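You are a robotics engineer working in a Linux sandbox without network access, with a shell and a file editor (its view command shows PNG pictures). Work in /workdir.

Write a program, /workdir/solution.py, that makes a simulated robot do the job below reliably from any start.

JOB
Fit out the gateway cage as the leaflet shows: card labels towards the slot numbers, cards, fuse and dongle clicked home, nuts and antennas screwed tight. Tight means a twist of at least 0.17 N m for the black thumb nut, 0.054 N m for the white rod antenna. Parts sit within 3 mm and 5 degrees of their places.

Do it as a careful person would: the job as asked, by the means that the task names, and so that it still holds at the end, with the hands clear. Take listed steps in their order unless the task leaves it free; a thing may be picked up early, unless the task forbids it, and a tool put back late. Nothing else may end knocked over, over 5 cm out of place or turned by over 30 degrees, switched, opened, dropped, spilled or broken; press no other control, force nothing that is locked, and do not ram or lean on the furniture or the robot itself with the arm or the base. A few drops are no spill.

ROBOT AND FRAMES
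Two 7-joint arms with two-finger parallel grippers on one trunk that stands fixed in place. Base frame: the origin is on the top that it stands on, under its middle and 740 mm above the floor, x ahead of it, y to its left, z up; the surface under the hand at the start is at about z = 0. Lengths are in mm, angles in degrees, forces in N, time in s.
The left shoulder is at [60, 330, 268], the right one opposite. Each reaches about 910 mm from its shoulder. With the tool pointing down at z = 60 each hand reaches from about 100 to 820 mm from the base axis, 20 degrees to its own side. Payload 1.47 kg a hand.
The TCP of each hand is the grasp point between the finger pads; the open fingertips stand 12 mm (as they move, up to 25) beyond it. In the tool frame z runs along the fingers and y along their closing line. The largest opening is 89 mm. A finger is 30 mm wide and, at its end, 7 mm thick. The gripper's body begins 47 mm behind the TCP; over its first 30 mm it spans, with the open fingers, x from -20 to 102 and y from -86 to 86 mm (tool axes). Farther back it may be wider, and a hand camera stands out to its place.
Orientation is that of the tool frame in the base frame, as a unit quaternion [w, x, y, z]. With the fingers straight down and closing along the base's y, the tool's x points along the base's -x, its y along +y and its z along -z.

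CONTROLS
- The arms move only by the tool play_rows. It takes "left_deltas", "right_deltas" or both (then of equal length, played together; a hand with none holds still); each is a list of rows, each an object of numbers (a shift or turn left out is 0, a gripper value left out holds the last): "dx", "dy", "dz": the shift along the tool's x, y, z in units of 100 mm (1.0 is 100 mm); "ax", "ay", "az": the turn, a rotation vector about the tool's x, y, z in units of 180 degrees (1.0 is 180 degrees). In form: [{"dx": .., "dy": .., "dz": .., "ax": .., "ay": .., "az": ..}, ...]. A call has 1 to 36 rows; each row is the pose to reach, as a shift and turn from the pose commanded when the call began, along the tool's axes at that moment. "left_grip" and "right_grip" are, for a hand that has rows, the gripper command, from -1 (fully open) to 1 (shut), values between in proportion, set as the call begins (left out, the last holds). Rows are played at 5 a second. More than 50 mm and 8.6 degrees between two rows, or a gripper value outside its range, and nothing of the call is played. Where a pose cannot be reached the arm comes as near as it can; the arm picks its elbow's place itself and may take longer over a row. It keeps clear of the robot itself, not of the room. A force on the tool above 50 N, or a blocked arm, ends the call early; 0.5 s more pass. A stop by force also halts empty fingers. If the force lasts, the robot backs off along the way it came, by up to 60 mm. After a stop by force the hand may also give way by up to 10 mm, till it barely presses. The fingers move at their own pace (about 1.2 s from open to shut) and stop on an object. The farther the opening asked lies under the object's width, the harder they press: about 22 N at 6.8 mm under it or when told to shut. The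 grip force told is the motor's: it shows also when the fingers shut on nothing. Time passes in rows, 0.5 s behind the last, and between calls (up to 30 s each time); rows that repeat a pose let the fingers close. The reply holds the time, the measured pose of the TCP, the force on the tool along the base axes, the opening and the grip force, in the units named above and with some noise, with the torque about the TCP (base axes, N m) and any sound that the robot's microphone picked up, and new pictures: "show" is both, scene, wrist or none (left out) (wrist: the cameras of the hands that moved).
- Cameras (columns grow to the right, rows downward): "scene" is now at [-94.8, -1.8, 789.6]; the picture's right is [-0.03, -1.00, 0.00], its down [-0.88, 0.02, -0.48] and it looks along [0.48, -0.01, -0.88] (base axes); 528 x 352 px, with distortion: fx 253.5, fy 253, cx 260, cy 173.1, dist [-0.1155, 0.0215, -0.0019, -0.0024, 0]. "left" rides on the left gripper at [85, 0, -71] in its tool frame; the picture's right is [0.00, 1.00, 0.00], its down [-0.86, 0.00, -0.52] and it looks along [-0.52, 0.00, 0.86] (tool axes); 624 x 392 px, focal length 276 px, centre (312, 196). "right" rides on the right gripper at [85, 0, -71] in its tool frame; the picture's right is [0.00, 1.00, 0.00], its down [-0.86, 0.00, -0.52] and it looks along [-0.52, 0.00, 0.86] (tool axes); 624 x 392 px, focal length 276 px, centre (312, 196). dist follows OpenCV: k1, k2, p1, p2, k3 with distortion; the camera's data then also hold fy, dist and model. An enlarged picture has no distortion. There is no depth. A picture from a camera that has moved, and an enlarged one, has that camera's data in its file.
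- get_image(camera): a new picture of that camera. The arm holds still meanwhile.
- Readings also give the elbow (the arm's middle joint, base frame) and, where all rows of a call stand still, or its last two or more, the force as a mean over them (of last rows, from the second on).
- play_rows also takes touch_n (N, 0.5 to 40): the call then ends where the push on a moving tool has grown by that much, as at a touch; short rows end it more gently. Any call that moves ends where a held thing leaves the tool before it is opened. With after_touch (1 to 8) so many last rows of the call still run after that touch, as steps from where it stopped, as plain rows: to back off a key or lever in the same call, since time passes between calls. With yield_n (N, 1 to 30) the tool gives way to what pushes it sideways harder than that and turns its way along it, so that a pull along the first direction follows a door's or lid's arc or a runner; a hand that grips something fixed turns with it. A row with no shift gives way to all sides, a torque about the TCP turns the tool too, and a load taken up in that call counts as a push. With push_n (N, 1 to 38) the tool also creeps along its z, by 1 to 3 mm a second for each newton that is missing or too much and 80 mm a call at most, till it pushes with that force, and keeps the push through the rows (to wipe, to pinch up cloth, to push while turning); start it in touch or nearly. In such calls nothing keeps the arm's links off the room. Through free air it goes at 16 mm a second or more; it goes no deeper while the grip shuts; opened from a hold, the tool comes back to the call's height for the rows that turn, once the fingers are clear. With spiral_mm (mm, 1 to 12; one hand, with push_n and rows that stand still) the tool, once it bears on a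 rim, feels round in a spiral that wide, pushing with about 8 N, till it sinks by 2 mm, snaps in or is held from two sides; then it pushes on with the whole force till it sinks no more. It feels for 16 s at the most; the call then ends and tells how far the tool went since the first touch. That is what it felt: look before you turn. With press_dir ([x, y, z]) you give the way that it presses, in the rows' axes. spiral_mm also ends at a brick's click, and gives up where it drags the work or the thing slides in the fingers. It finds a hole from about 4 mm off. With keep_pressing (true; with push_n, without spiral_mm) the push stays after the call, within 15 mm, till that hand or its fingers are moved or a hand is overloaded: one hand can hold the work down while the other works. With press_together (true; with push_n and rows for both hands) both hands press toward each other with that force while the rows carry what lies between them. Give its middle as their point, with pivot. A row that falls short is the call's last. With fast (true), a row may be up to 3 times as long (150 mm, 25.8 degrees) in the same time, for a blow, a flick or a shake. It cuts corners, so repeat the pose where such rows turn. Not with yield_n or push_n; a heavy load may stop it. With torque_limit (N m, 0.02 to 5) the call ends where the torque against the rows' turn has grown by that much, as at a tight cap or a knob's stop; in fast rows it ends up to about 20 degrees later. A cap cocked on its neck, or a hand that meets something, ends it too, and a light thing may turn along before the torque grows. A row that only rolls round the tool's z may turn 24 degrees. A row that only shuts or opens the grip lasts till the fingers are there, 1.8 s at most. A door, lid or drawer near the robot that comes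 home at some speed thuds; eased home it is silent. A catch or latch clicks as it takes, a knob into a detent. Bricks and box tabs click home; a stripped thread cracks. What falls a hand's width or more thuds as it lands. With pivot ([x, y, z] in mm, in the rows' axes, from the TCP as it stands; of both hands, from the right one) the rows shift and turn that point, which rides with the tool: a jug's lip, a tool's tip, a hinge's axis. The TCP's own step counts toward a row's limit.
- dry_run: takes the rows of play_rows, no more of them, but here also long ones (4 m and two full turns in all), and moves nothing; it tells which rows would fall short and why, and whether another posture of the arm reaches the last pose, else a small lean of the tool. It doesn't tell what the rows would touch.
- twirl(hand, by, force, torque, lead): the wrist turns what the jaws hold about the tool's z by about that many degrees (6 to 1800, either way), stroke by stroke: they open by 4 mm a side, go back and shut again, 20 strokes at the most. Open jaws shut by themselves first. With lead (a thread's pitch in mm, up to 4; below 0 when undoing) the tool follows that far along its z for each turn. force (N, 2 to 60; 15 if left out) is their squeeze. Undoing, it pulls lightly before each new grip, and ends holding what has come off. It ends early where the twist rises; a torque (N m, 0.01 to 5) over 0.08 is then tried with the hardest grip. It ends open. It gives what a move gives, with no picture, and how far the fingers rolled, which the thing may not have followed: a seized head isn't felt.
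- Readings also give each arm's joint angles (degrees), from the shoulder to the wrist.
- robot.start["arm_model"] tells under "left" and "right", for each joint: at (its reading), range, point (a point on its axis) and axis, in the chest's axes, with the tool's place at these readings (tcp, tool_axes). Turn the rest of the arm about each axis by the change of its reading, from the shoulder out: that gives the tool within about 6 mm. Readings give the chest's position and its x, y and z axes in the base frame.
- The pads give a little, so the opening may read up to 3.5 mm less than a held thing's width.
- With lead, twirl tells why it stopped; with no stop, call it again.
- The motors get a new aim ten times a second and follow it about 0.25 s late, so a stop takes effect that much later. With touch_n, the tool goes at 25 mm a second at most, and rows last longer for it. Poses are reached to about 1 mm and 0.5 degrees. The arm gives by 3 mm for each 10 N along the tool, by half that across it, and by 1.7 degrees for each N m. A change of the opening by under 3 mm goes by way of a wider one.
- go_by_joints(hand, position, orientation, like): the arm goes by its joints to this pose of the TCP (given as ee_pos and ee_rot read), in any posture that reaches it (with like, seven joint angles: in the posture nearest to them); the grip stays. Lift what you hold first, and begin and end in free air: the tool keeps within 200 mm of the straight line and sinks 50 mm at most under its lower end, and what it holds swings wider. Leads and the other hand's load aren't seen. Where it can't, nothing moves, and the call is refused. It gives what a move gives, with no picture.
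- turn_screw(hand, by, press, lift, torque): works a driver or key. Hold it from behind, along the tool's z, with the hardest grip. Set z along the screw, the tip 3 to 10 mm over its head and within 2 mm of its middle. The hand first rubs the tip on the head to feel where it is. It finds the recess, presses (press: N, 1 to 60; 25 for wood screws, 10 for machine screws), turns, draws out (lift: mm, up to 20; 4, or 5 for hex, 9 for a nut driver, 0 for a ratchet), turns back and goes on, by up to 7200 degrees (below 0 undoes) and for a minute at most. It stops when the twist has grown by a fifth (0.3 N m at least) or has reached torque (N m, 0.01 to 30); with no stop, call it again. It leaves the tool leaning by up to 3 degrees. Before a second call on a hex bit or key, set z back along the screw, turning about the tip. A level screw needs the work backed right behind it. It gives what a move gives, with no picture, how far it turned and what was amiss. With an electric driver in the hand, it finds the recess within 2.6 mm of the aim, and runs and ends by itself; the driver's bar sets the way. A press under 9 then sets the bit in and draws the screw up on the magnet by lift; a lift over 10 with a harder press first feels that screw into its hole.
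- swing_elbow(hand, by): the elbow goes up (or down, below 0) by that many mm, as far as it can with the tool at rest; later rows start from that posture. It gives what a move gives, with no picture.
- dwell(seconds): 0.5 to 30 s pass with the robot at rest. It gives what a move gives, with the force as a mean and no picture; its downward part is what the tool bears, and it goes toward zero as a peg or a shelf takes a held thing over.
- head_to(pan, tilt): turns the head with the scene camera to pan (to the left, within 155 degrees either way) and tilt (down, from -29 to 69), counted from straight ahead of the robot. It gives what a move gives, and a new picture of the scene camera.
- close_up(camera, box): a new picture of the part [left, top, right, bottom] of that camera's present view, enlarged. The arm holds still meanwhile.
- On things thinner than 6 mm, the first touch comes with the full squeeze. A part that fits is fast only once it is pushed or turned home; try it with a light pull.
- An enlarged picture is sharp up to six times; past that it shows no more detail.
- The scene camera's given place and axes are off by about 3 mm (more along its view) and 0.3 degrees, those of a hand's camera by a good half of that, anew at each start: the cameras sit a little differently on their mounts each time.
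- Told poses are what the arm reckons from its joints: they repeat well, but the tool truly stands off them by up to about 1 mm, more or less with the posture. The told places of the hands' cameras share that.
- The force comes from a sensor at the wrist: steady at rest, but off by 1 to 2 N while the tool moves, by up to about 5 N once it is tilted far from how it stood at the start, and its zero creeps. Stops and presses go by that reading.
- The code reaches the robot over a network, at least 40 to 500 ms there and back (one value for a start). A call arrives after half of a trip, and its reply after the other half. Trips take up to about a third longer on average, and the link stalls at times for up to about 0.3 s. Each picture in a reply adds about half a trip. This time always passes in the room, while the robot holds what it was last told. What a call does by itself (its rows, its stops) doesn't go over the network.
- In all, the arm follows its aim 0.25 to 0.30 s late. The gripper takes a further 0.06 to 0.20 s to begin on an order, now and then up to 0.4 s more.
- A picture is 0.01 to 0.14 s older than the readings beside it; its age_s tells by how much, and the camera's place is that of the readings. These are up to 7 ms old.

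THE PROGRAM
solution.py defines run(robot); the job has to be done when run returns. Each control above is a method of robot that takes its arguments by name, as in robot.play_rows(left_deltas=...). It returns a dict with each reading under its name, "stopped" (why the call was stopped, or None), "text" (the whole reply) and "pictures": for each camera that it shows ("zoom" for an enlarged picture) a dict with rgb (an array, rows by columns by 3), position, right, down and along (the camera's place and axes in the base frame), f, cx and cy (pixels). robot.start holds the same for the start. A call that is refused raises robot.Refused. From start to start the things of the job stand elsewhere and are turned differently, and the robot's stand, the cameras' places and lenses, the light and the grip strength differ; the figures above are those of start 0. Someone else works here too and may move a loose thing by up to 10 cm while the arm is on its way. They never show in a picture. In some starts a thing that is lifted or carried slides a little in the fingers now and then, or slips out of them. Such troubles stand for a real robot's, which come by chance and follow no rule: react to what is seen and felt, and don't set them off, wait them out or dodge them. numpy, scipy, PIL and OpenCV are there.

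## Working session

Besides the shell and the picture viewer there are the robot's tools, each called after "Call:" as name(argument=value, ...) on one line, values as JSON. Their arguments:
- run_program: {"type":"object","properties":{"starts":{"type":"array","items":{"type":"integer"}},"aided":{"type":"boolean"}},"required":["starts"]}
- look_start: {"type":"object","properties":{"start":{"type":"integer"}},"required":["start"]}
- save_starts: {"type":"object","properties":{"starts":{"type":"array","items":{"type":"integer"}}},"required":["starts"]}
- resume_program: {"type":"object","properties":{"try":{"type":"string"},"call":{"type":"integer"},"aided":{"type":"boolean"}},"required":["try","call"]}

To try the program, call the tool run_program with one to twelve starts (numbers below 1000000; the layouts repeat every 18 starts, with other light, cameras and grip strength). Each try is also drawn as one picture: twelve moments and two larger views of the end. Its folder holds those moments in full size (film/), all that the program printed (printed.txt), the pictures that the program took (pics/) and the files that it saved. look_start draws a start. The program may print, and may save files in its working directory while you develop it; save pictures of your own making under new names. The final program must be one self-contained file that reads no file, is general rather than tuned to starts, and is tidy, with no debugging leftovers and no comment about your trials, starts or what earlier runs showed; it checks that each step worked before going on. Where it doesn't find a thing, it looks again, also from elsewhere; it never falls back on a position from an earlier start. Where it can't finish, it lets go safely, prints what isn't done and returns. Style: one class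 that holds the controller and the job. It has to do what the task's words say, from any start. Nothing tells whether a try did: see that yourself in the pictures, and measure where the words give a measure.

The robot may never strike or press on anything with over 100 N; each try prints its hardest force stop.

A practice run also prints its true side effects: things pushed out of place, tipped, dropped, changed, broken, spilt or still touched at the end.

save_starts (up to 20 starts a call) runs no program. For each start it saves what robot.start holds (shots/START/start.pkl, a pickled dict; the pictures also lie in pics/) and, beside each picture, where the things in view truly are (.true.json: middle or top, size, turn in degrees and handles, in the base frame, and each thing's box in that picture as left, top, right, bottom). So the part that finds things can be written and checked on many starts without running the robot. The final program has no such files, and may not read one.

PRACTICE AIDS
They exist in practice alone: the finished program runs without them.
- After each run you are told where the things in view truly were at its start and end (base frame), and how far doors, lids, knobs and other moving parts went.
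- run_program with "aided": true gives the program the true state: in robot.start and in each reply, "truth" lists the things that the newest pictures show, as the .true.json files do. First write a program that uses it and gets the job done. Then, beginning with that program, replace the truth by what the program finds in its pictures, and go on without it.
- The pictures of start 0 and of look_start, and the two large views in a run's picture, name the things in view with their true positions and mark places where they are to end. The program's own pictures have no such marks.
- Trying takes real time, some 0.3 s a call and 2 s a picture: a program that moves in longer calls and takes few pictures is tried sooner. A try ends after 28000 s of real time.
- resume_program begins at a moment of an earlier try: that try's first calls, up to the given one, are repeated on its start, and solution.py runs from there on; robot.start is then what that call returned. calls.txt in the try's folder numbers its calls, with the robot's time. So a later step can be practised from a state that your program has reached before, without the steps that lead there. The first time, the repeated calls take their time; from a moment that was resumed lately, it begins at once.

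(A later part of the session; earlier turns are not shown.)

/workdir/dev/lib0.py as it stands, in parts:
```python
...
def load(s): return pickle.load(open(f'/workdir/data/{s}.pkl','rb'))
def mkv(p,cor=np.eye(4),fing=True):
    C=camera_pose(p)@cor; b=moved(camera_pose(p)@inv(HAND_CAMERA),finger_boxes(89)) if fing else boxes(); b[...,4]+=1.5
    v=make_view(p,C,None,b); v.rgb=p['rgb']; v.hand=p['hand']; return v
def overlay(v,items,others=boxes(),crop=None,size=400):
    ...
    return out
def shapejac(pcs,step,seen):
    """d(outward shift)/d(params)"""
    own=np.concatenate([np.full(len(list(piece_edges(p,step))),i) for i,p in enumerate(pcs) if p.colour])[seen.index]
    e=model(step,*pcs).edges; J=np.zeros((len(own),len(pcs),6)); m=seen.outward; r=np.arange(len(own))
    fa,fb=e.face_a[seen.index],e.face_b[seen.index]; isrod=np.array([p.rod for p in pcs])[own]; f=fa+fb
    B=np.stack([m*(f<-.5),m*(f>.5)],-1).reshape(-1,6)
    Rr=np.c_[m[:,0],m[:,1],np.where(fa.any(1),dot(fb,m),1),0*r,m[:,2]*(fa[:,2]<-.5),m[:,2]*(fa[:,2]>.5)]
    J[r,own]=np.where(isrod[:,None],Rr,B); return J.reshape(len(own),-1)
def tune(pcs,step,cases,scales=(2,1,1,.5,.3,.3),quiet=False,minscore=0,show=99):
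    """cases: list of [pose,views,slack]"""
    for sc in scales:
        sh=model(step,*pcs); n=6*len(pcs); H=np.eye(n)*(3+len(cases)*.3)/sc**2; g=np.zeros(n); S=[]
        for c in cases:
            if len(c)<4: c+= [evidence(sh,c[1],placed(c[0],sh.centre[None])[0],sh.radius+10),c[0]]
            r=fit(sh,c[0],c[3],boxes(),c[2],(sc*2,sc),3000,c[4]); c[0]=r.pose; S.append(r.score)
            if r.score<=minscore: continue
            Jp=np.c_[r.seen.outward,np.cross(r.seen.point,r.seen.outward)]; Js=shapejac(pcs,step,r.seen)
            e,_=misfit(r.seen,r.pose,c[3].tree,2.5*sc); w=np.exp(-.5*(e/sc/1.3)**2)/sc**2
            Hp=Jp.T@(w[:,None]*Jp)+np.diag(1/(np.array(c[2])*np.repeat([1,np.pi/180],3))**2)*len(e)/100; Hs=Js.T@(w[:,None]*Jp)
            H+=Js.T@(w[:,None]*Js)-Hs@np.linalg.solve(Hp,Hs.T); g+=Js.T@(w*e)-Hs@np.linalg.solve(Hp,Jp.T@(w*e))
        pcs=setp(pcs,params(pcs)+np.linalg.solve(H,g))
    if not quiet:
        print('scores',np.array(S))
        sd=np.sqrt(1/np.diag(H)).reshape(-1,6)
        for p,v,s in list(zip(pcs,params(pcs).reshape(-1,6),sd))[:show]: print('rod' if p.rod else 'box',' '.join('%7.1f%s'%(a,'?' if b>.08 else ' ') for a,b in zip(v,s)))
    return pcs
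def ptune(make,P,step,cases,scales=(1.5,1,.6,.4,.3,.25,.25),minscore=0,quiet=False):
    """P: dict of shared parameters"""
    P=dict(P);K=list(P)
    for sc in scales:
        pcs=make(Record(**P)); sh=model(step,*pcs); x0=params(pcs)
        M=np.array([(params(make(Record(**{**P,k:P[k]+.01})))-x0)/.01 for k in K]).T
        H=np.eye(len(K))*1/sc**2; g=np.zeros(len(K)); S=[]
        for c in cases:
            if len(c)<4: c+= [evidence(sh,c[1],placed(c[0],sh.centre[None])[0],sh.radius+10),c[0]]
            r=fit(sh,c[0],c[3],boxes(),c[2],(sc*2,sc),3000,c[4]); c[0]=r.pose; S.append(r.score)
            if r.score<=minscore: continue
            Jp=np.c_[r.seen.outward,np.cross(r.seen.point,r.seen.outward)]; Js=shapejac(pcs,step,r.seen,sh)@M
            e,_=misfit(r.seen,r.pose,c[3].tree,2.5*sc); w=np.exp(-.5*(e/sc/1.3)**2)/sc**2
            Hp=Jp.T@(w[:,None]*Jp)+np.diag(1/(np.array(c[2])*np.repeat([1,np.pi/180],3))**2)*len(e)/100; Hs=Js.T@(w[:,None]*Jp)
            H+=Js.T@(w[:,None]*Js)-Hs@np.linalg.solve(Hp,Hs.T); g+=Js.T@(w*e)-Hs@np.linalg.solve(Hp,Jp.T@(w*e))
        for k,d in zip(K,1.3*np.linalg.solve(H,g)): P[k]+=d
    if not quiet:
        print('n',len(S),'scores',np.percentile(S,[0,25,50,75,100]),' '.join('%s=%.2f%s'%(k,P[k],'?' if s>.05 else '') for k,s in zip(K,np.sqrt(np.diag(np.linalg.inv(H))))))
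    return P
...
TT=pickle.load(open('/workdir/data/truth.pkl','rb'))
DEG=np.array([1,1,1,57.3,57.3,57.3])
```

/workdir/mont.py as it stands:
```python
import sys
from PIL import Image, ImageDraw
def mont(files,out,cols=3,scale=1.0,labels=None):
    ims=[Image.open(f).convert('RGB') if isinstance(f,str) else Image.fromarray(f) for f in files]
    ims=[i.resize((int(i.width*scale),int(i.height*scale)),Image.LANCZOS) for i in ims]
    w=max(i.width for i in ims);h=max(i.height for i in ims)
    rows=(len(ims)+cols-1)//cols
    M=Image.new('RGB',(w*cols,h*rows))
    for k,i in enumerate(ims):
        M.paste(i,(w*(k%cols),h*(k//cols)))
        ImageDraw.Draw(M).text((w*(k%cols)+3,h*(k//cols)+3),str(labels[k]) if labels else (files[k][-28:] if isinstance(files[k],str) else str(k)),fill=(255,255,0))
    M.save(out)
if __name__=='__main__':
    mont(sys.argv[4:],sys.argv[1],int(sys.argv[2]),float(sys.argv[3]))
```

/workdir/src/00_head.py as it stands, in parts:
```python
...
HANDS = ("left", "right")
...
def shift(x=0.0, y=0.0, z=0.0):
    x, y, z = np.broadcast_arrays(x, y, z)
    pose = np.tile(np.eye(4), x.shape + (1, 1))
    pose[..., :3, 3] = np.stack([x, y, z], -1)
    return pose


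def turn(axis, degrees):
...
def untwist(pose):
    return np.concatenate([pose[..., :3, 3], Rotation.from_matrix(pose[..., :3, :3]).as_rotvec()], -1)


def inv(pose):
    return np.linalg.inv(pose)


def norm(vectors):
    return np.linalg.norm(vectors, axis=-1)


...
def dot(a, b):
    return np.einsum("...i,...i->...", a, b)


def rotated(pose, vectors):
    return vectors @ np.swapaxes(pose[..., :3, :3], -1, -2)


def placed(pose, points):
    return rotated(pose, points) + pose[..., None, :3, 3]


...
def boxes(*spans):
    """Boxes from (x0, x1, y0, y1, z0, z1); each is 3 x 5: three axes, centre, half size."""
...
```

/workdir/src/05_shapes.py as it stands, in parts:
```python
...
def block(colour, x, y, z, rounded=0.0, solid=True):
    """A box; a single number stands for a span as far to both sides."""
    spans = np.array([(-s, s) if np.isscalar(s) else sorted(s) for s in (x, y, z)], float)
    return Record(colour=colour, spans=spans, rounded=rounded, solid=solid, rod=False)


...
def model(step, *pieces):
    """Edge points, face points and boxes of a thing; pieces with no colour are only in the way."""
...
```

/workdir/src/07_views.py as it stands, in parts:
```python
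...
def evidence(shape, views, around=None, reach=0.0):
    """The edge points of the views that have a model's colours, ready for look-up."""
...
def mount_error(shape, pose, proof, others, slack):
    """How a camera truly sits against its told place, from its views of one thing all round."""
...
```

View /workdir/v/a.png

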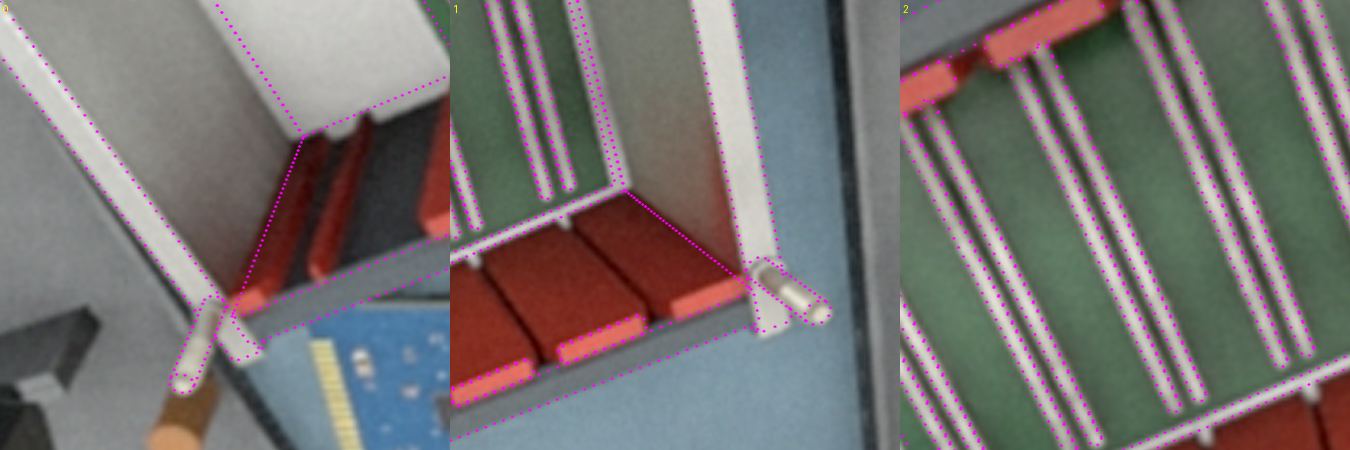

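```bash
cd /workdir/dev && python - <<'E'
s=open('lib0.py').read()
i=s.index('def ptune')
a,b=s[:i],s[i:]
b=b.replace("Hp=Jp.T@(w[:,None]*Jp)+np.diag(1/(np.array(c[2])*np.repeat([1,np.pi/180],3))**2)*len(e)/100;","K0=np.diag(1/(np.array(c[2])*np.repeat([1,np.pi/180],3))**2)*max(1,len(e)/100);Hp=Jp.T@(w[:,None]*Jp)+K0;").replace("np.linalg.solve(Hp,Jp.T@(w*e))","np.linalg.solve(Hp,Jp.T@(w*e)-K0@untwist(inv(c[4])@r.pose))").replace("np.eye(len(K))*1/sc**2","np.eye(len(K))*.3/sc**2")
a=a[:a.index('def shapejac')]
open('lib0.py','w').write(a+b)
E
cat > t5.py <<'E'
from lib0 import *
def make(p):
    pcs=[block(A,(s*p.si,s*p.so),p.sy,(p.z0,p.sz)) for s in(-1,1)]+[block(A,p.si,(s*p.wi,s*p.wo),(p.bz,p.wz)) for s in(-1,1)]+[rod(A,p.r,(p.sz,p.rz),s*p.rx,p.ry) for s in(-1,1)]
    pcs+=[block(A,p.si,p.by,(p.bz-1,p.bz)),block(A,(p.p0,p.p1),p.py,(p.pz-1,p.pz))]
    pcs+=[block(A,(p.s1+x+p.g,p.s1+x+24-p.g),(s*p.gy,s*p.wi),(77.9,78)) for s in(-1,1) for x in range(0,140,24)]
    pcs+=[block(A,(p.s1+x+s*p.ci,p.s1+x+s*p.co),p.cy,(p.cz-.1,p.cz)) for s in(-1,1) for x in range(0,150,24)]
    return pcs
P0=dict(si=112,so=118,sy=62,z0=0,sz=76,wi=51,wo=58.5,bz=2,wz=78,r=2.3,rz=102,rx=114.5,ry=-47.5,by=62,p0=-64,p1=109,py=47,pz=4,s1=-51,g=3.2,gy=47,ci=1.6,co=4,cy=39,cz=15)
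for gam in (1,2.2):
  cases=[];info=[]
  for s in (1,2,4,5,8,11):
    D=load(s); t=[t for t in TT[s] if 'cage' in t['name']][0]
    for p in D['cal']:
        v=mkv(dict(p,rgb=255*(p['rgb']/255.)**gam)); v.image=v.rgb=None
        cases.append([shift(*t['centre'][:2],0)@turn(Z,t['yaw']),[v],(9,9,9,3,3,3)]); info.append((s,p['hand']))
  P=ptune(make,P0,3,cases,scales=(1.5,1,.6,.4)+(.3,)*8)
  for c,i in list(zip(cases,info))[:12]: print(i,untwist(inv(c[4])@c[0])*DEG)
E
time python t5.py
```

```text
n 48 scores [0.62 0.81 0.82 0.84 0.86] si=111.81 so=118.68 sy=61.66 z0=2.40 sz=77.41 wi=50.45 wo=57.97 bz=1.08 wz=78.35 r=2.41 rz=101.87 rx=114.31 ry=-46.89 by=61.61 p0=-64.22 p1=110.06 py=46.93 pz=2.86 s1=-51.00 g=3.09 gy=46.25 ci=1.55 co=4.26 cy=38.06 cz=16.63
(1, 'left') [ 1.75  1.23 -0.23  0.6  -0.08  0.14]
(1, 'left') [-0.67  0.24  0.27 -0.48 -0.26  0.14]
(1, 'left') [-1.24 -2.8  -0.19 -0.78 -0.06  0.16]
(1, 'left') [-1.76 -1.55  0.62  0.37  0.69  0.11]
(1, 'right') [ 0.29  1.72 -0.61  0.66  0.1  -0.04]
(1, 'right') [ 1.41  0.53  0.26  0.67 -0.13 -0.04]
(1, 'right') [ 0.01 -2.13 -0.54 -0.76 -0.23 -0.02]
(1, 'right') [-0.78 -0.77 -0.08 -0.68 -0.29 -0.05]
(2, 'left') [ 1.15 -0.42 -1.76 -0.57 -0.32  0.06]
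(2, 'left') [ 0.72  0.68 -1.1   0.26 -0.09  0.  ]
(2, 'left') [ 0.56  0.6  -1.58  0.65  0.18  0.08]
(2, 'left') [ 0.77 -0.62 -1.18 -0.25 -0.27  0.04]
n 48 scores [0.57 0.8  0.82 0.83 0.85] si=111.74 so=118.45 sy=61.72 z0=3.16 sz=77.78 wi=50.38 wo=58.01 bz=1.22 wz=78.39 r=2.38 rz=101.93 rx=114.33 ry=-46.89 by=61.48 p0=-64.28 p1=110.08 py=46.88 pz=3.29 s1=-50.99 g=3.24 gy=46.39 ci=1.61 co=4.20 cy=37.91 cz=16.81
(1, 'left') [ 1.75  1.18 -0.32  0.55 -0.11  0.14]
(1, 'left') [-0.67  0.25  0.13 -0.47 -0.24  0.16]
(1, 'left') [-1.25 -2.75 -0.27 -0.73  0.01  0.14]
(1, 'left') [ 1.27 -1.64  0.26  0.32 -0.09  0.19]
(1, 'right') [ 0.27  1.66 -0.68  0.6   0.11 -0.04]
(1, 'right') [ 1.42  0.51  0.1   0.66 -0.14 -0.02]
(1, 'right') [ 0.   -2.07 -0.62 -0.69 -0.18 -0.03]
(1, 'right') [-0.78 -0.78 -0.22 -0.69 -0.25 -0.02]
(2, 'left') [ 1.15 -0.37 -1.81 -0.54 -0.26  0.04]
(2, 'left') [ 0.74  0.62 -1.28  0.23 -0.09  0.01]
(2, 'left') [ 0.56  0.58 -1.68  0.61  0.12  0.07]
(2, 'left') [ 0.76 -0.54 -1.31 -0.2  -0.21  0.06]
real	0m45.635s
user	0m45.259s
sys	0m0.348s
```

```bash
cd /workdir/dev && sed -i 's/for gam in (1,2.2)/for gam in (1,)/; s/(9,9,9,3,3,3)/(9,9,9,.03,.03,3)/' t5.py && cat >> t5.py <<'E'
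sh=model(3,*make(Record(**P)))
# residual field regression: f scale, aspect, k1, cx, cy with free poses
for key in sorted(set(info)):
  H=np.zeros((5,5));g=np.zeros(5)
  for c,i in zip(cases,info):
    if i!=key: continue
    r=fit(sh,c[0],c[3],boxes(),(9,9,9,3,3,3),(.6,.3,.3),3000); v=c[1][0]; s=r.seen
    p=placed(inv(v.pose)@r.pose,s.point); m=rotated(inv(v.pose)@r.pose,s.outward); q=p[:,:2]/p[:,2:]
    Js=np.c_[dot(m[:,:2],p[:,:2]),m[:,1]*p[:,1],dot(m[:,:2],p[:,:2])*dot(q,q),m[:,:2]*p[:,2:]]; Jp=np.c_[s.outward,np.cross(s.point,s.outward)]
    e=r.error;w=np.exp(-.5*(e/.4)**2); Hp=Jp.T@(w[:,None]*Jp);Hs=Js.T@(w[:,None]*Jp)
    H+=Js.T@(w[:,None]*Js)-Hs@np.linalg.solve(Hp,Hs.T); g+=Js.T@(w*e)-Hs@np.linalg.solve(Hp,Jp.T@(w*e))
  print(key,100*np.linalg.solve(H,g),100*g/np.diag(H),np.sqrt((w*e*e).sum()/w.sum()).round(2),v.f,v.centre)
E
time python t5.py
```

```text
n 48 scores [0.59 0.81 0.83 0.84 0.88] si=111.48 so=118.33 sy=61.51 z0=3.37 sz=78.05 wi=50.63 wo=58.14 bz=3.14 wz=78.32 r=2.38 rz=101.69 rx=114.50 ry=-47.02 by=61.05 p0=-64.83 p1=106.95 py=44.58 pz=10.49 s1=-51.02 g=3.13 gy=46.36 ci=1.55 co=4.26 cy=38.76 cz=16.73
(1, 'left') [ 1.72  0.56 -0.26  0.   -0.    0.15]
(1, 'left') [-0.79  0.89 -0.28 -0.   -0.    0.12]
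(1, 'left') [-1.23 -1.94 -0.2  -0.01 -0.    0.14]
(1, 'left') [ 1.33 -2.08 -0.05 -0.   -0.    0.11]
(1, 'right') [ 0.3   1.02 -0.74  0.01  0.   -0.06]
(1, 'right') [ 1.45 -0.3  -0.14  0.   -0.   -0.1 ]
(1, 'right') [-0.02 -1.28 -0.52 -0.01 -0.   -0.06]
(1, 'right') [-0.92  0.09 -0.65 -0.   -0.   -0.09]
(2, 'left') [ 1.1   0.17 -1.89 -0.   -0.   -0.  ]
(2, 'left') [ 0.8   0.31 -1.6   0.   -0.   -0.02]
(2, 'left') [ 0.61 -0.06 -1.82  0.01  0.    0.04]
(2, 'left') [ 0.68 -0.22 -1.69 -0.   -0.    0.05]
(1, 'left') [ 0.13 -0.07  0.11  0.05 -0.04] [ 0.06 -0.06 -0.03  0.04 -0.07] 0.16 357.5 [311.5 253.9]
(1, 'right') [ 0.13 -0.08  0.02  0.08  0.04] [ 0.08 -0.07 -0.06  0.06 -0.06] 0.2 357.5 [311.5 253.9]
(2, 'left') [-0.04  0.06  0.01  0.05 -0.09] [ 0.04  0.05 -0.03  0.07 -0.02] 0.2 357.5 [311.5 253.9]
(2, 'right') [ 0.12 -0.07  0.    0.01  0.05] [ 0.08 -0.05 -0.06  0.   -0.05] 0.16 357.5 [311.5 253.9]
(4, 'left') [ 0.11 -0.09  0.14  0.04 -0.07] [ 0.04 -0.08 -0.04  0.02 -0.1 ] 0.16 357.5 [311.5 253.9]
(4, 'right') [ 0.13 -0.08  0.13 -0.02  0.  ] [ 0.04 -0.07  0.   -0.04 -0.04] 0.19 357.5 [311.5 253.9]
(5, 'left') [-0.01  0.    0.02  0.   -0.09] [ 0.02 -0.02 -0.05 -0.   -0.07] 0.18 357.5 [311.5 253.9]
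(5, 'right') [-0.06  0.01 -0.03  0.13 -0.02] [-0.04  0.02  0.02  0.13  0.01] 0.2 357.5 [311.5 253.9]
(8, 'left') [ 0.1  -0.02  0.06  0.03 -0.24] [ 0.22 -0.07 -0.25  0.03 -0.26] 0.18 357.5 [311.5 253.9]
(8, 'right') [-0.01 -0.   -0.03 -0.04 -0.18] [ 0.13 -0.04 -0.19 -0.03 -0.19] 0.16 357.5 [311.5 253.9]
(11, 'left') [ 0.22 -0.06 -0.07  0.    0.12] [ 0.19 -0.04 -0.11  0.   -0.04] 0.16 357.5 [311.5 253.9]
(11, 'right') [-0.03  0.09 -0.22 -0.16 -0.14] [ 0.19  0.05 -0.25 -0.16 -0.15] 0.22 357.5 [311.5 253.9]
real	0m21.540s
user	0m21.255s
sys	0m0.280s
```

```bash
cd /workdir/dev && cat > t5.py <<'E'
from lib0 import *
def make(p):
    pcs=[block(A,(s*p.si,s*p.so),p.sy,(p.z0,78)) for s in(-1,1)]+[block(A,p.si,(s*p.wi,s*p.wo),(p.bz,78)) for s in(-1,1)]+[rod(A,p.r,(78,p.rz),s*p.rx,p.ry) for s in(-1,1)]
    pcs+=[block(A,p.si,p.by,(p.bz-.1,p.bz)),block(A,(p.p0,p.p1),p.py,(p.pz-.1,p.pz))]
    pcs+=[block(A,x,(s*p.gy,s*p.wi),(77.9,78)) for s in(-1,1) for x in [(p.s1+x+p.g,p.s1+x+24-p.g) for x in range(0,140,24)]+[(p.a0,p.a1),(p.b0,p.b1),(p.c0,p.s1-p.g),(p.s1+144+p.g,p.d1)]]
    pcs+=[block(A,(p.s1+x+s*p.ci,p.s1+x+s*p.co),p.cy,(p.cz-.1,p.cz)) for s in(-1,1) for x in range(0,150,24)]
    return pcs
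P0=dict(si=111.5,so=118.3,sy=61.5,z0=3,wi=50.6,wo=58.1,bz=3,r=2.3,rz=102,rx=114.5,ry=-47,by=61,p0=-64.8,p1=107,py=44.6,pz=10.5,s1=-51,g=3.1,gy=46.4,ci=1.6,co=4.2,cy=38.7,cz=16.7,a0=-111,a1=-103,b0=-90,b1=-88,c0=-64,d1=111)
cases=[];info=[];COR={}
SL=(5,5,.7,.05,.05,3);sh=model(3,*make(Record(**P0)))
for s in range(18):
    D=load(s); t=[t for t in TT[s] if 'cage' in t['name']][0]
    for h in HANDS:
        pose=shift(*t['centre'][:2],0)@turn(Z,t['yaw'])
        V=[mkv(p) for p in D['cal'] if p['hand']==h] or [mkv(p) for p in D['survey'] if p['hand']==h and norm((p['position']-pose[:3,3])[:2])<260]
        if not V: COR[s,h]=np.eye(4); continue
        cor,pose=mount_error(sh,pose,evidence(sh,V),boxes(),SL); COR[s,h]=cor
        for v in V: v.pose=v.pose@cor; v.eye=v.pose[:3,3]; v.image=None
        if s<9: print(s,h,untwist(cor)*DEG,pose[:3,3]-[*t['centre'][:2],0],(untwist(turn(Z,-t['yaw'])@pose)*DEG)[3:])
        if D['cal']: cases.append([pose,V,SL])
pickle.dump(COR,open('/workdir/data/cor.pkl','wb'))
P=ptune(make,P0,2,cases,scales=(1.5,1,.6,.4,.3,.3))
sh=model(1.5,*make(Record(**P)));c=cases[2]
mont([overlay(v,[(sh,c[0])],crop=(placed(c[0],np.array([[-85,y,70]]))[0],35),size=400) for v,y in zip(c[1],(-48,48,48,-48))],'/workdir/v/a.png',4,1)
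E
time python t5.py
```

```text
0 left [-0.7   1.45  2.48 -0.04  0.13  0.2 ] [ 1.14 -1.62  0.3 ] [ 0.06 -0.01  0.11]
0 right [ 0.44 -0.84 -1.2   0.03 -0.16 -0.11] [ 0.56  0.05 -0.18] [ 0.04 -0.01 -0.04]
1 left [ 1.01 -1.25 -0.85 -0.    0.02 -0.01] [-0.7  -0.25 -0.04] [-0.04 -0.04  0.16]
1 right [ 0.57 -0.28 -0.85  0.1  -0.11 -0.1 ] [-0.16 -0.21 -0.06] [-0.01 -0.05 -0.02]
2 left [ 0.46  1.4  -1.03  0.11 -0.12 -0.06] [-0.11  0.79 -0.25] [ 0.03 -0.04  0.02]
2 right [ 0.5   0.25 -3.79 -0.04 -0.14 -0.03] [ 0.22  0.48 -0.25] [ 0.03 -0.02  0.18]
3 left [ 1.58  0.5   0.95  0.04 -0.08 -0.14] [0.02 0.74 0.06] [ 0.01  0.03 -0.3 ]
3 right [ 2.33  0.03  0.71 -0.23 -0.34 -0.34] [-0.35  0.69  0.13] [-0.02  0.   -0.1 ]
4 left [ 2.22 -0.32 -4.1  -0.21 -0.06 -0.15] [ 0.39 -0.06 -0.39] [ 0.02 -0.03  0.16]
4 right [-0.22  1.64 -2.77  0.04 -0.21 -0.11] [-0.28  0.3  -0.37] [-0.   -0.02  0.08]
5 left [ 2.35  0.29  0.44 -0.01 -0.12 -0.12] [-0.45  0.3   0.04] [0.01 0.01 0.61]
5 right [ 2.91 -1.04 -0.24 -0.13 -0.12 -0.15] [ 0.04 -0.05  0.1 ] [-0.01  0.01  0.39]
6 right [-0.14 -1.71 -2.27  0.35 -0.4  -0.19] [ 0.42  0.7  -0.25] [0.04 0.03 0.06]
7 left [-0.32  0.08  1.76  0.17 -0.05 -0.05] [-0.11 -0.22  0.16] [-0.01  0.    0.11]
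7 right [-1.39  0.59  0.98  0.06  0.26  0.26] [-0.58  0.59  0.09] [-0.03  0.02  0.08]
8 left [-1.1  -0.2  -0.05  0.1  -0.06  0.01] [ 0.98 -0.13  0.01] [ 0.02 -0.02  0.1 ]
8 right [-0.37 -0.24 -2.62 -0.17  0.01 -0.05] [ 0.02  0.61 -0.33] [ 0.02 -0.04  0.24]
n 32 scores [0.53 0.82 0.83 0.83 0.85] si=111.45 so=118.32 sy=61.47 z0=2.92 wi=50.63 wo=58.18 bz=2.93 r=2.38 rz=101.60? rx=114.47 ry=-46.98 by=61.06 p0=-64.88 p1=106.86 py=44.58 pz=10.43 s1=-51.03 g=3.13 gy=46.33 ci=1.55 co=4.26 cy=38.77 cz=16.65 a0=-111.53 a1=-103.91 b0=-89.72 b1=-89.67 c0=-64.18 d1=111.53
real	0m27.048s
user	0m25.852s
sys	0m0.968s
```

View /workdir/v/a.png

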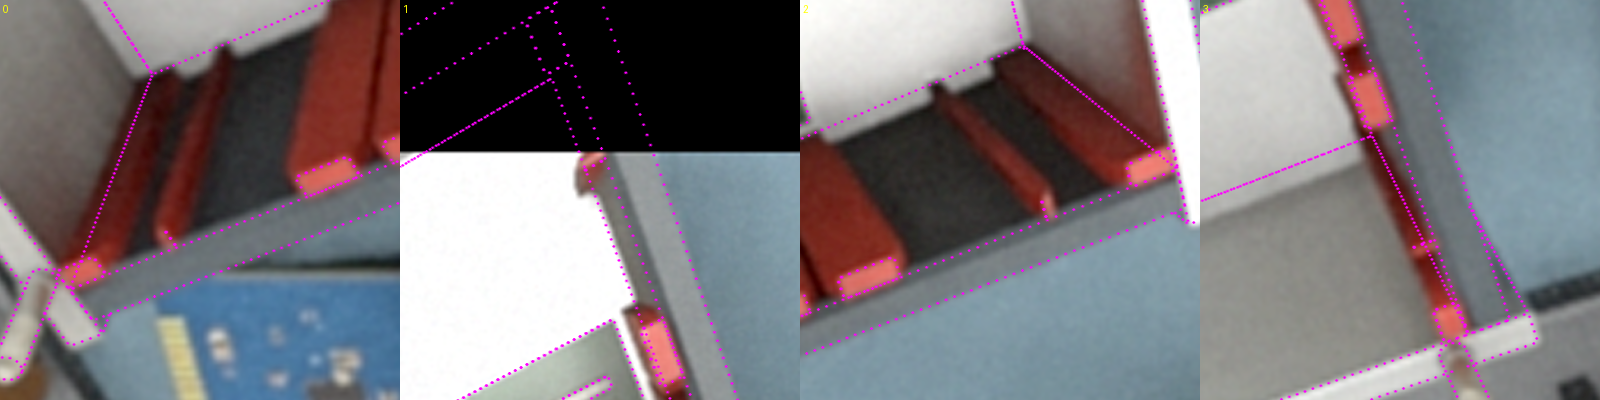

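```bash
cd /workdir/dev && cat >> lib0.py <<'E'
COR=pickle.load(open('/workdir/data/cor.pkl','rb'))
def closeviews(D,s,t):
    V=[mkv(p,COR[s,p['hand']]) for p in D['close'] if p['tag'] and p['tag'][0]==t['name'] and norm(np.subtract(p['tag'][1],t['centre']))<5]
    for v in V: v.image=None
    return V
def guesses(t,sh):
    return [shift(*t['centre'])@turn(Z,t['yaw']+a)@turn(ax,sg*t['tilt'])@shift(*-sh.centre) for a in (0,90,180,270) for ax in (X,Y) for sg in ((1,-1) if t['tilt']>2 else (0,))]
def bestguess(t,sh,V,sl=(3,3,3,8,8,8),sc=(4,2,1,.5)):
    ev=evidence(sh,V); return max((fit(sh,g,ev,boxes(),sl,sc,300) for g in guesses(t,sh)),key=lambda r:r.score)
E
cat > t6.py <<'E'
from lib0 import *
def make(p):
    return [block(A,p.px,p.py,(0,p.pt)),block(A,p.hx,p.hy,(-1,p.ht),rounded=2),block(A,.8,p.by,(-p.bd,0)),block(A,(.85,.9),p.gy,(-p.bd+.5,p.gz),solid=False)]
P0=dict(px=11.5,py=56,pt=2,hx=6.5,hy=16,ht=18,by=48,bd=70,gy=36,gz=-62)
sh=model(2,*make(Record(**P0)));cases=[];info=[]
for s in (1,2,4,5,7,8,9,10,11,12):
    D=load(s)
    for t in TT[s]:
        if 'card' in t['name']:
            V=closeviews(D,s,t)
            if len(V)<2: continue
            r=bestguess(t,sh,V)
            if r.score>.35: cases.append([r.pose,V,(3,3,3,5,5,5)]); info.append((s,t))
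P=ptune(make,P0,2,cases,minscore=.4)
sh=model(2,*make(Record(**P)))
print(np.median([placed(inv(c[0]),np.array([i[1]['centre']]))[0] for c,i in zip(cases,info)],0))
pickle.dump([(i,c[:3]) for i,c in zip(info,cases)],open('/tmp/cards.pkl','wb'))
ims=[]
for nm in ('red','yel','bla'):
  for ly in (0,1):
    c=[c for c,i in zip(cases,info) if i[1]['name'][:3]==nm and (i[1]['tilt']>45)==ly][0]
    ims+=[overlay(v,[(sh,c[0])],crop=(placed(c[0],np.array([[0,33,5]]))[0],28),size=330) for v in c[1][:2]]
mont(ims,'/workdir/v/a.png',4,1)
E
time python t6.py
```

```text
n 65 scores [0.62 0.72 0.83 0.87 0.93] px=11.42 py=55.82 pt=2.35 hx=6.24 hy=15.05 ht=19.96 by=50.04 bd=68.23 gy=35.73 gz=-61.90
[ -0.03  -0.13 -24.2 ]
real	0m51.295s
user	0m49.150s
sys	0m1.697s
```

View /workdir/v/a.png

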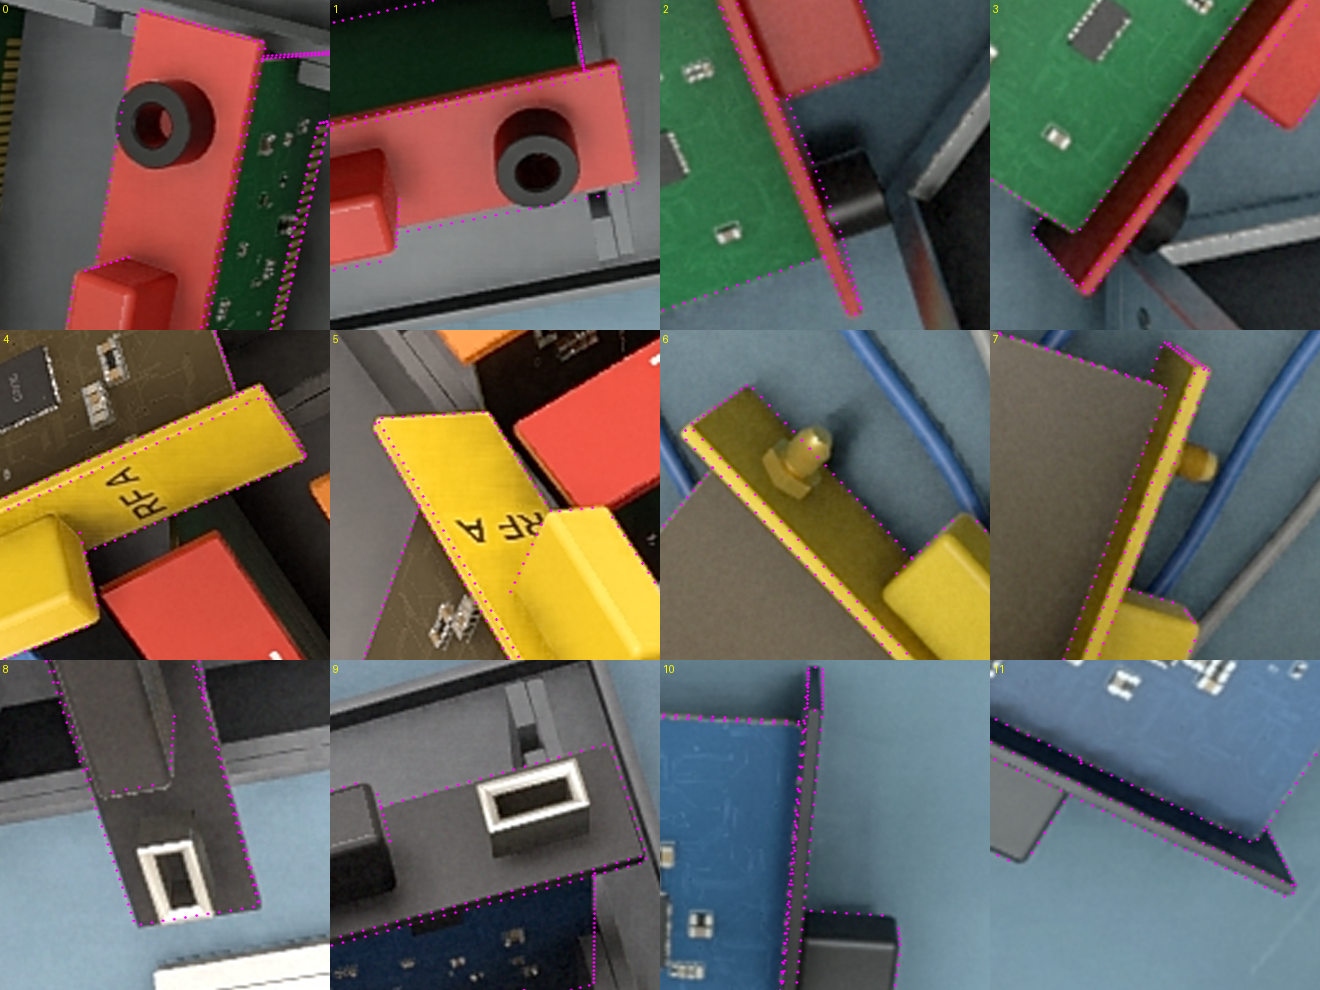

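```bash
cd /workdir/dev && cat > t7.py <<'E'
from lib0 import *
base=[block(A,11.5,55.9,(0,2.4)),block(A,6.2,15,(-1,20),rounded=2),block(A,.8,50,(-68.2,0)),block(A,(.85,.9),35.7,(-67.7,-62),solid=False)]
CC=pickle.load(open('/tmp/cards.pkl','rb'))
S={('red',):(lambda p:base+[rod(A,p.r,(2.4,p.h),p.x,p.y),rod(A,p.ri,(p.h-.1,p.h),p.x,p.y,solid=False)],dict(r=7,h=14,x=0,y=41,ri=3.3)),
('yel','ora'):(lambda p:base+[rod(A,p.r,(4,p.h),p.x,p.y),rod(A,p.r2,(p.h2-.1,p.h2),p.x,p.y),rod(A,p.r3,(2.4,p.h3),p.x,p.y)],dict(r=3,h=10,x=0,y=41,r2=1.3,h2=12,r3=4.5,h3=4.5)),
('bla',):(lambda p:base+[block(A,p.x,(p.y-p.l,p.y+p.l),(2.4,p.h)),block(A,p.xi,(p.y-p.li,p.y+p.li),(p.h-.1,p.h),solid=False)],dict(x=4.5,y=41,l=8,h=12,xi=2.5,li=6)),
('blu',):(lambda p:base+[block(A,p.x,(p.y-p.l,p.y+p.l),(p.h-.1,p.h)),block(A,p.xi,(p.y-p.li,p.y+p.li),(p.h-.1,p.h),solid=False)],dict(x=8,y=41,l=7,h=3,xi=5.5,li=4.5))}
ims=[]
for k,(make,P0) in S.items():
    sh=model(1.5,*make(Record(**P0)));cases=[]
    for (s,t),c in CC:
        if t['name'][:3] in k:
            ev=evidence(sh,c[1]); r=max((fit(sh,c[0]@turn(Z,a),ev,boxes(),c[2],(1,.6),3000) for a in (0,180)),key=lambda r:r.score); cases.append([r.pose,c[1],c[2]])
    print(k); P=ptune(make,P0,1.5,cases,scales=(1.5,1,.8,.6,.4,.3,.2,.2)); sh=model(1.5,*make(Record(**P)))
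    ims+=[overlay(c[1][0],[(sh,c[0])],crop=(placed(c[0],np.array([[0,41,7]]))[0],16),size=260) for c in cases[:3]]
mont(ims,'/workdir/v/a.png',6,1)
E
cat > t8.py <<'E'
from lib0 import *
ims=[];L=[]
want=[(1,'fuse',3),(8,'fuse',2),(8,'ante',3),(4,'dong',2),(5,'fuse',2),(5,'nut',1),(5,'filt',3),(1,'fan',2)]
for s,k,n in want:
    D=load(s); P=[p for p in D['close'] if k in p['tag'][0]][:n]
    ims+=[(255*(p['rgb'][:,116:508]/255.)**.8).astype(np.uint8) for p in P];L+=['%d %s'%(s,k)]*len(P)
mont(ims,'/workdir/v/b.png',6,.7,L)
E
(python t8.py &  python t7.py; wait)
```

```text
('red',)
n 9 scores [0.66 0.73 0.74 0.81 0.84] r=6.85 h=12.23 x=-0.02 y=40.09 ri=3.60
('yel', 'ora')
n 19 scores [0.65 0.75 0.83 0.88 0.91] r=2.81 h=10.82 x=-0.02 y=40.09 r2=1.93 h2=12.52 r3=4.77 h3=5.52
('bla',)
n 9 scores [0.64 0.74 0.78 0.85 0.86] x=4.61 y=40.04 l=8.29 h=11.54 xi=2.89 li=6.69
('blu',)
n 10 scores [0.62 0.66 0.8  0.82 0.87] x=7.93 y=38.71 l=5.73 h=2.56 xi=5.84 li=5.71
```

View /workdir/v/a.png

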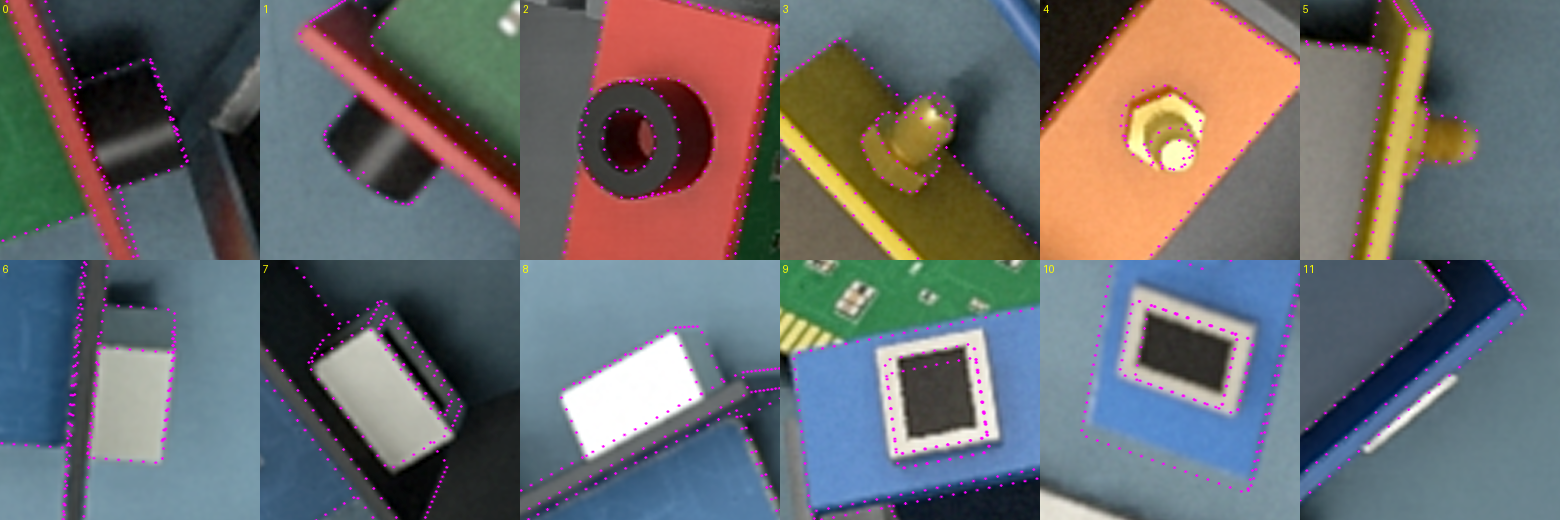

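View /workdir/v/b.png

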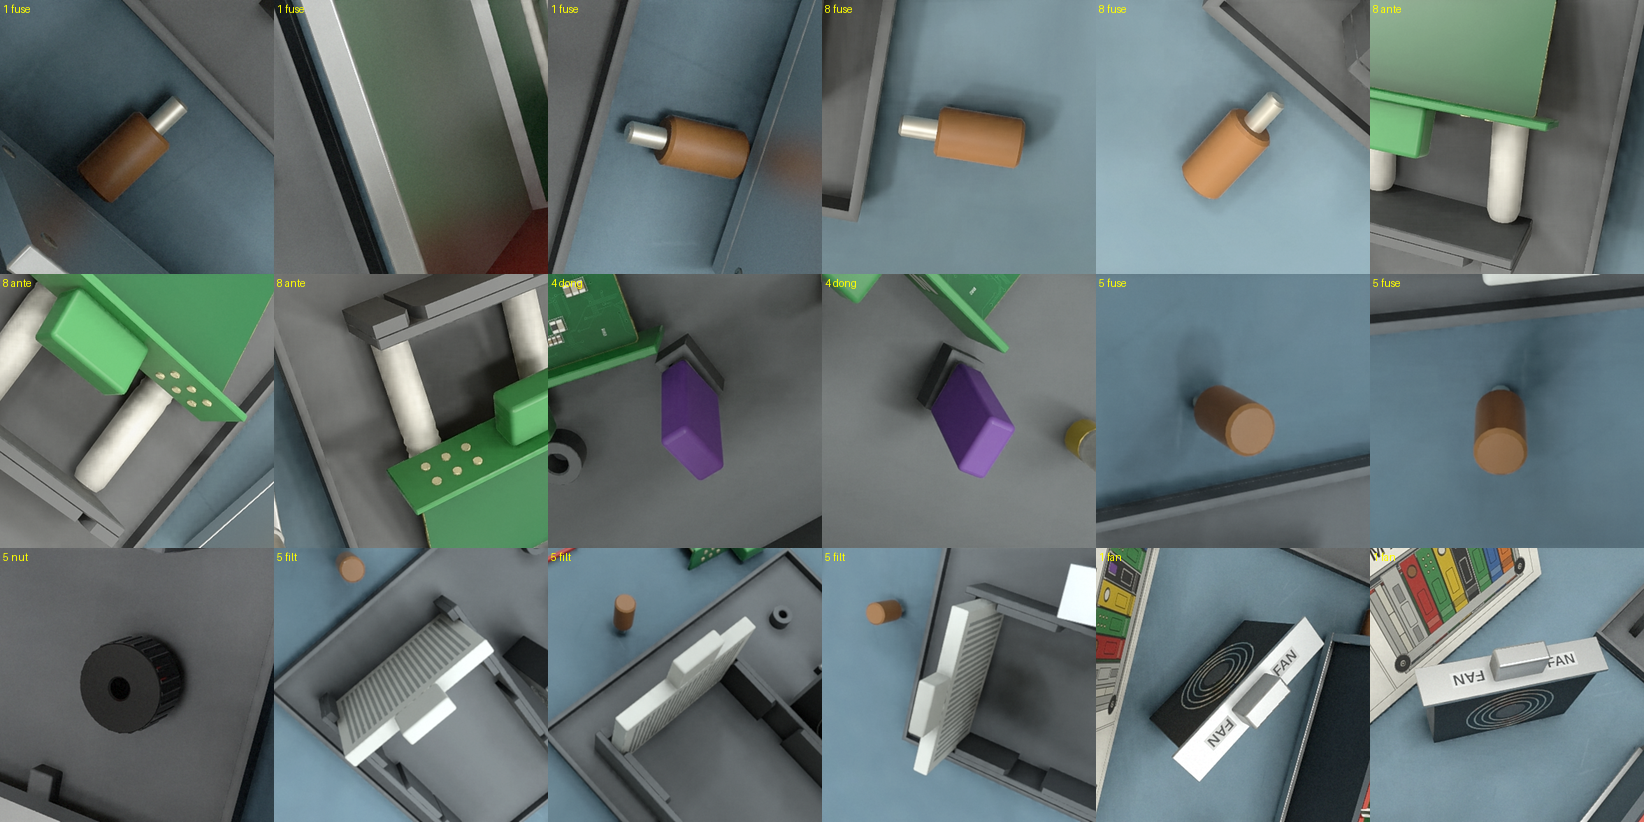

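```bash
cd /workdir/dev && cat > t7.py <<'E'
from lib0 import *
S={'fan':(lambda p:[block(A,p.px,p.py,(0,p.pt)),block(A,p.hx,p.hy,(-1,p.ht),rounded=2),block(A,p.bx,p.by,(-p.bd,0))],dict(px=11.5,py=56,pt=2.4,hx=6.2,hy=15,ht=20,bx=10,by=50,bd=68),2),
'filt':(lambda p:[block(A,p.hx,p.hy,(-3,p.ht),rounded=1.5),block(A,p.bx,p.by,(-68,p.pt))],dict(hx=4.5,hy=15,ht=20,bx=4.5,by=50,pt=1),2),
'bar':(lambda p:[block(A,p.x,p.y,(0,p.h))]+[rod(A,p.r,(p.h-.1,p.h),s*p.hx,0,solid=False) for s in (-1,1)],dict(x=121.5,y=7,h=9,r=2.6,hx=114.5),2),
'nut':(lambda p:[rod(A,p.r,(p.z,17)),rod(A,p.ri,(16.9,17),solid=False),rod(None,5,(0,5))],dict(r=12,z=2,ri=2.7),1.5),
'fuse':(lambda p:[rod(A,p.r,(p.z,p.z2)),rod(A,p.rt,(33.9,34)),rod(A,p.ri,(p.z0,p.z))],dict(r=7,z=11,z2=33,rt=6,ri=3,z0=0),1.5),
'dong':(lambda p:[block(A,p.x,p.y,(p.z,44),rounded=1.5),block(None,2.3,6,(0,p.z))],dict(x=4.5,y=9,z=10),1.5),
'ante':(lambda p:[rod(A,p.r,(p.z,p.z2)),rod(A,p.rt,(63.9,64)),rod(A,p.ri,(p.z0,p.z))],dict(r=6,z=9,z2=60,rt=4,ri=6,z0=0),1.5)}
keys=sys.argv[2:]
C={k:[] for k in keys}
for s in (1,2,4,5,7,8,9,10,11,12):
    D=load(s)
    for t in TT[s]:
        for k in keys:
            if k in t['name']:
                make,P0,st=S[k]; sh=model(st,*make(Record(**P0))); V=closeviews(D,s,t)
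                if len(V)<2: continue
                sl=(2,2,1,.5,.5,2); r=bestguess(t,sh,V,sl,(2,1,.5)); C[k].append([r.pose,V,sl])
ims=[]
for k in keys:
    make,P0,st=S[k]; print(k); P=ptune(make,P0,st,C[k],scales=(1.5,1.5,1,.8,.6,.4,.3,.2,.2),minscore=.3); sh=model(st,*make(Record(**P)))
    ims+=[overlay(c[1][0],[(sh,c[0])],crop=(placed(c[0],sh.centre[None]+[110*(k=='bar'),0,0])[0],min(sh.radius,70) if k!='bar' else 18),size=260) for c in C[k][:3]]
mont(ims,'/workdir/v/%s.png'%sys.argv[1],6,1)
E
(python t7.py a fan filt bar &  python t7.py b nut fuse dong ante; wait); cd ..; python mont.py v/c.png 1 1 v/a.png v/b.png
```

```text
fan
n 10 scores [0.6  0.71 0.73 0.8  0.83] px=11.42 py=56.01 pt=0.16 hx=6.07 hy=14.95 ht=17.29 bx=11.33 by=49.76 bd=67.77
filt
n 10 scores [0.6  0.73 0.76 0.78 0.82] hx=4.65 hy=15.06 ht=19.27 bx=4.61 by=49.91 pt=-1.30
bar
n 10 scores [0.59 0.77 0.8  0.84 0.91] x=121.73 y=7.23 h=8.50 r=2.67 hx=114.58
nut
n 20 scores [0.64 0.88 0.91 0.92 0.94] r=11.85 z=0.16 ri=3.29
fuse
n 9 scores [0.61 0.89 0.9  0.92 0.94] r=6.96 z=11.16 z2=32.80 rt=6.02 ri=2.98 z0=0.54
dong
n 10 scores [0.83 0.86 0.91 0.95 0.98] x=4.51 y=9.00 z=9.19?
ante
n 14 scores [0.43 0.74 0.78 0.83 0.88] r=6.29 z=10.11 z2=61.79 rt=5.07 ri=6.30 z0=0.90
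```

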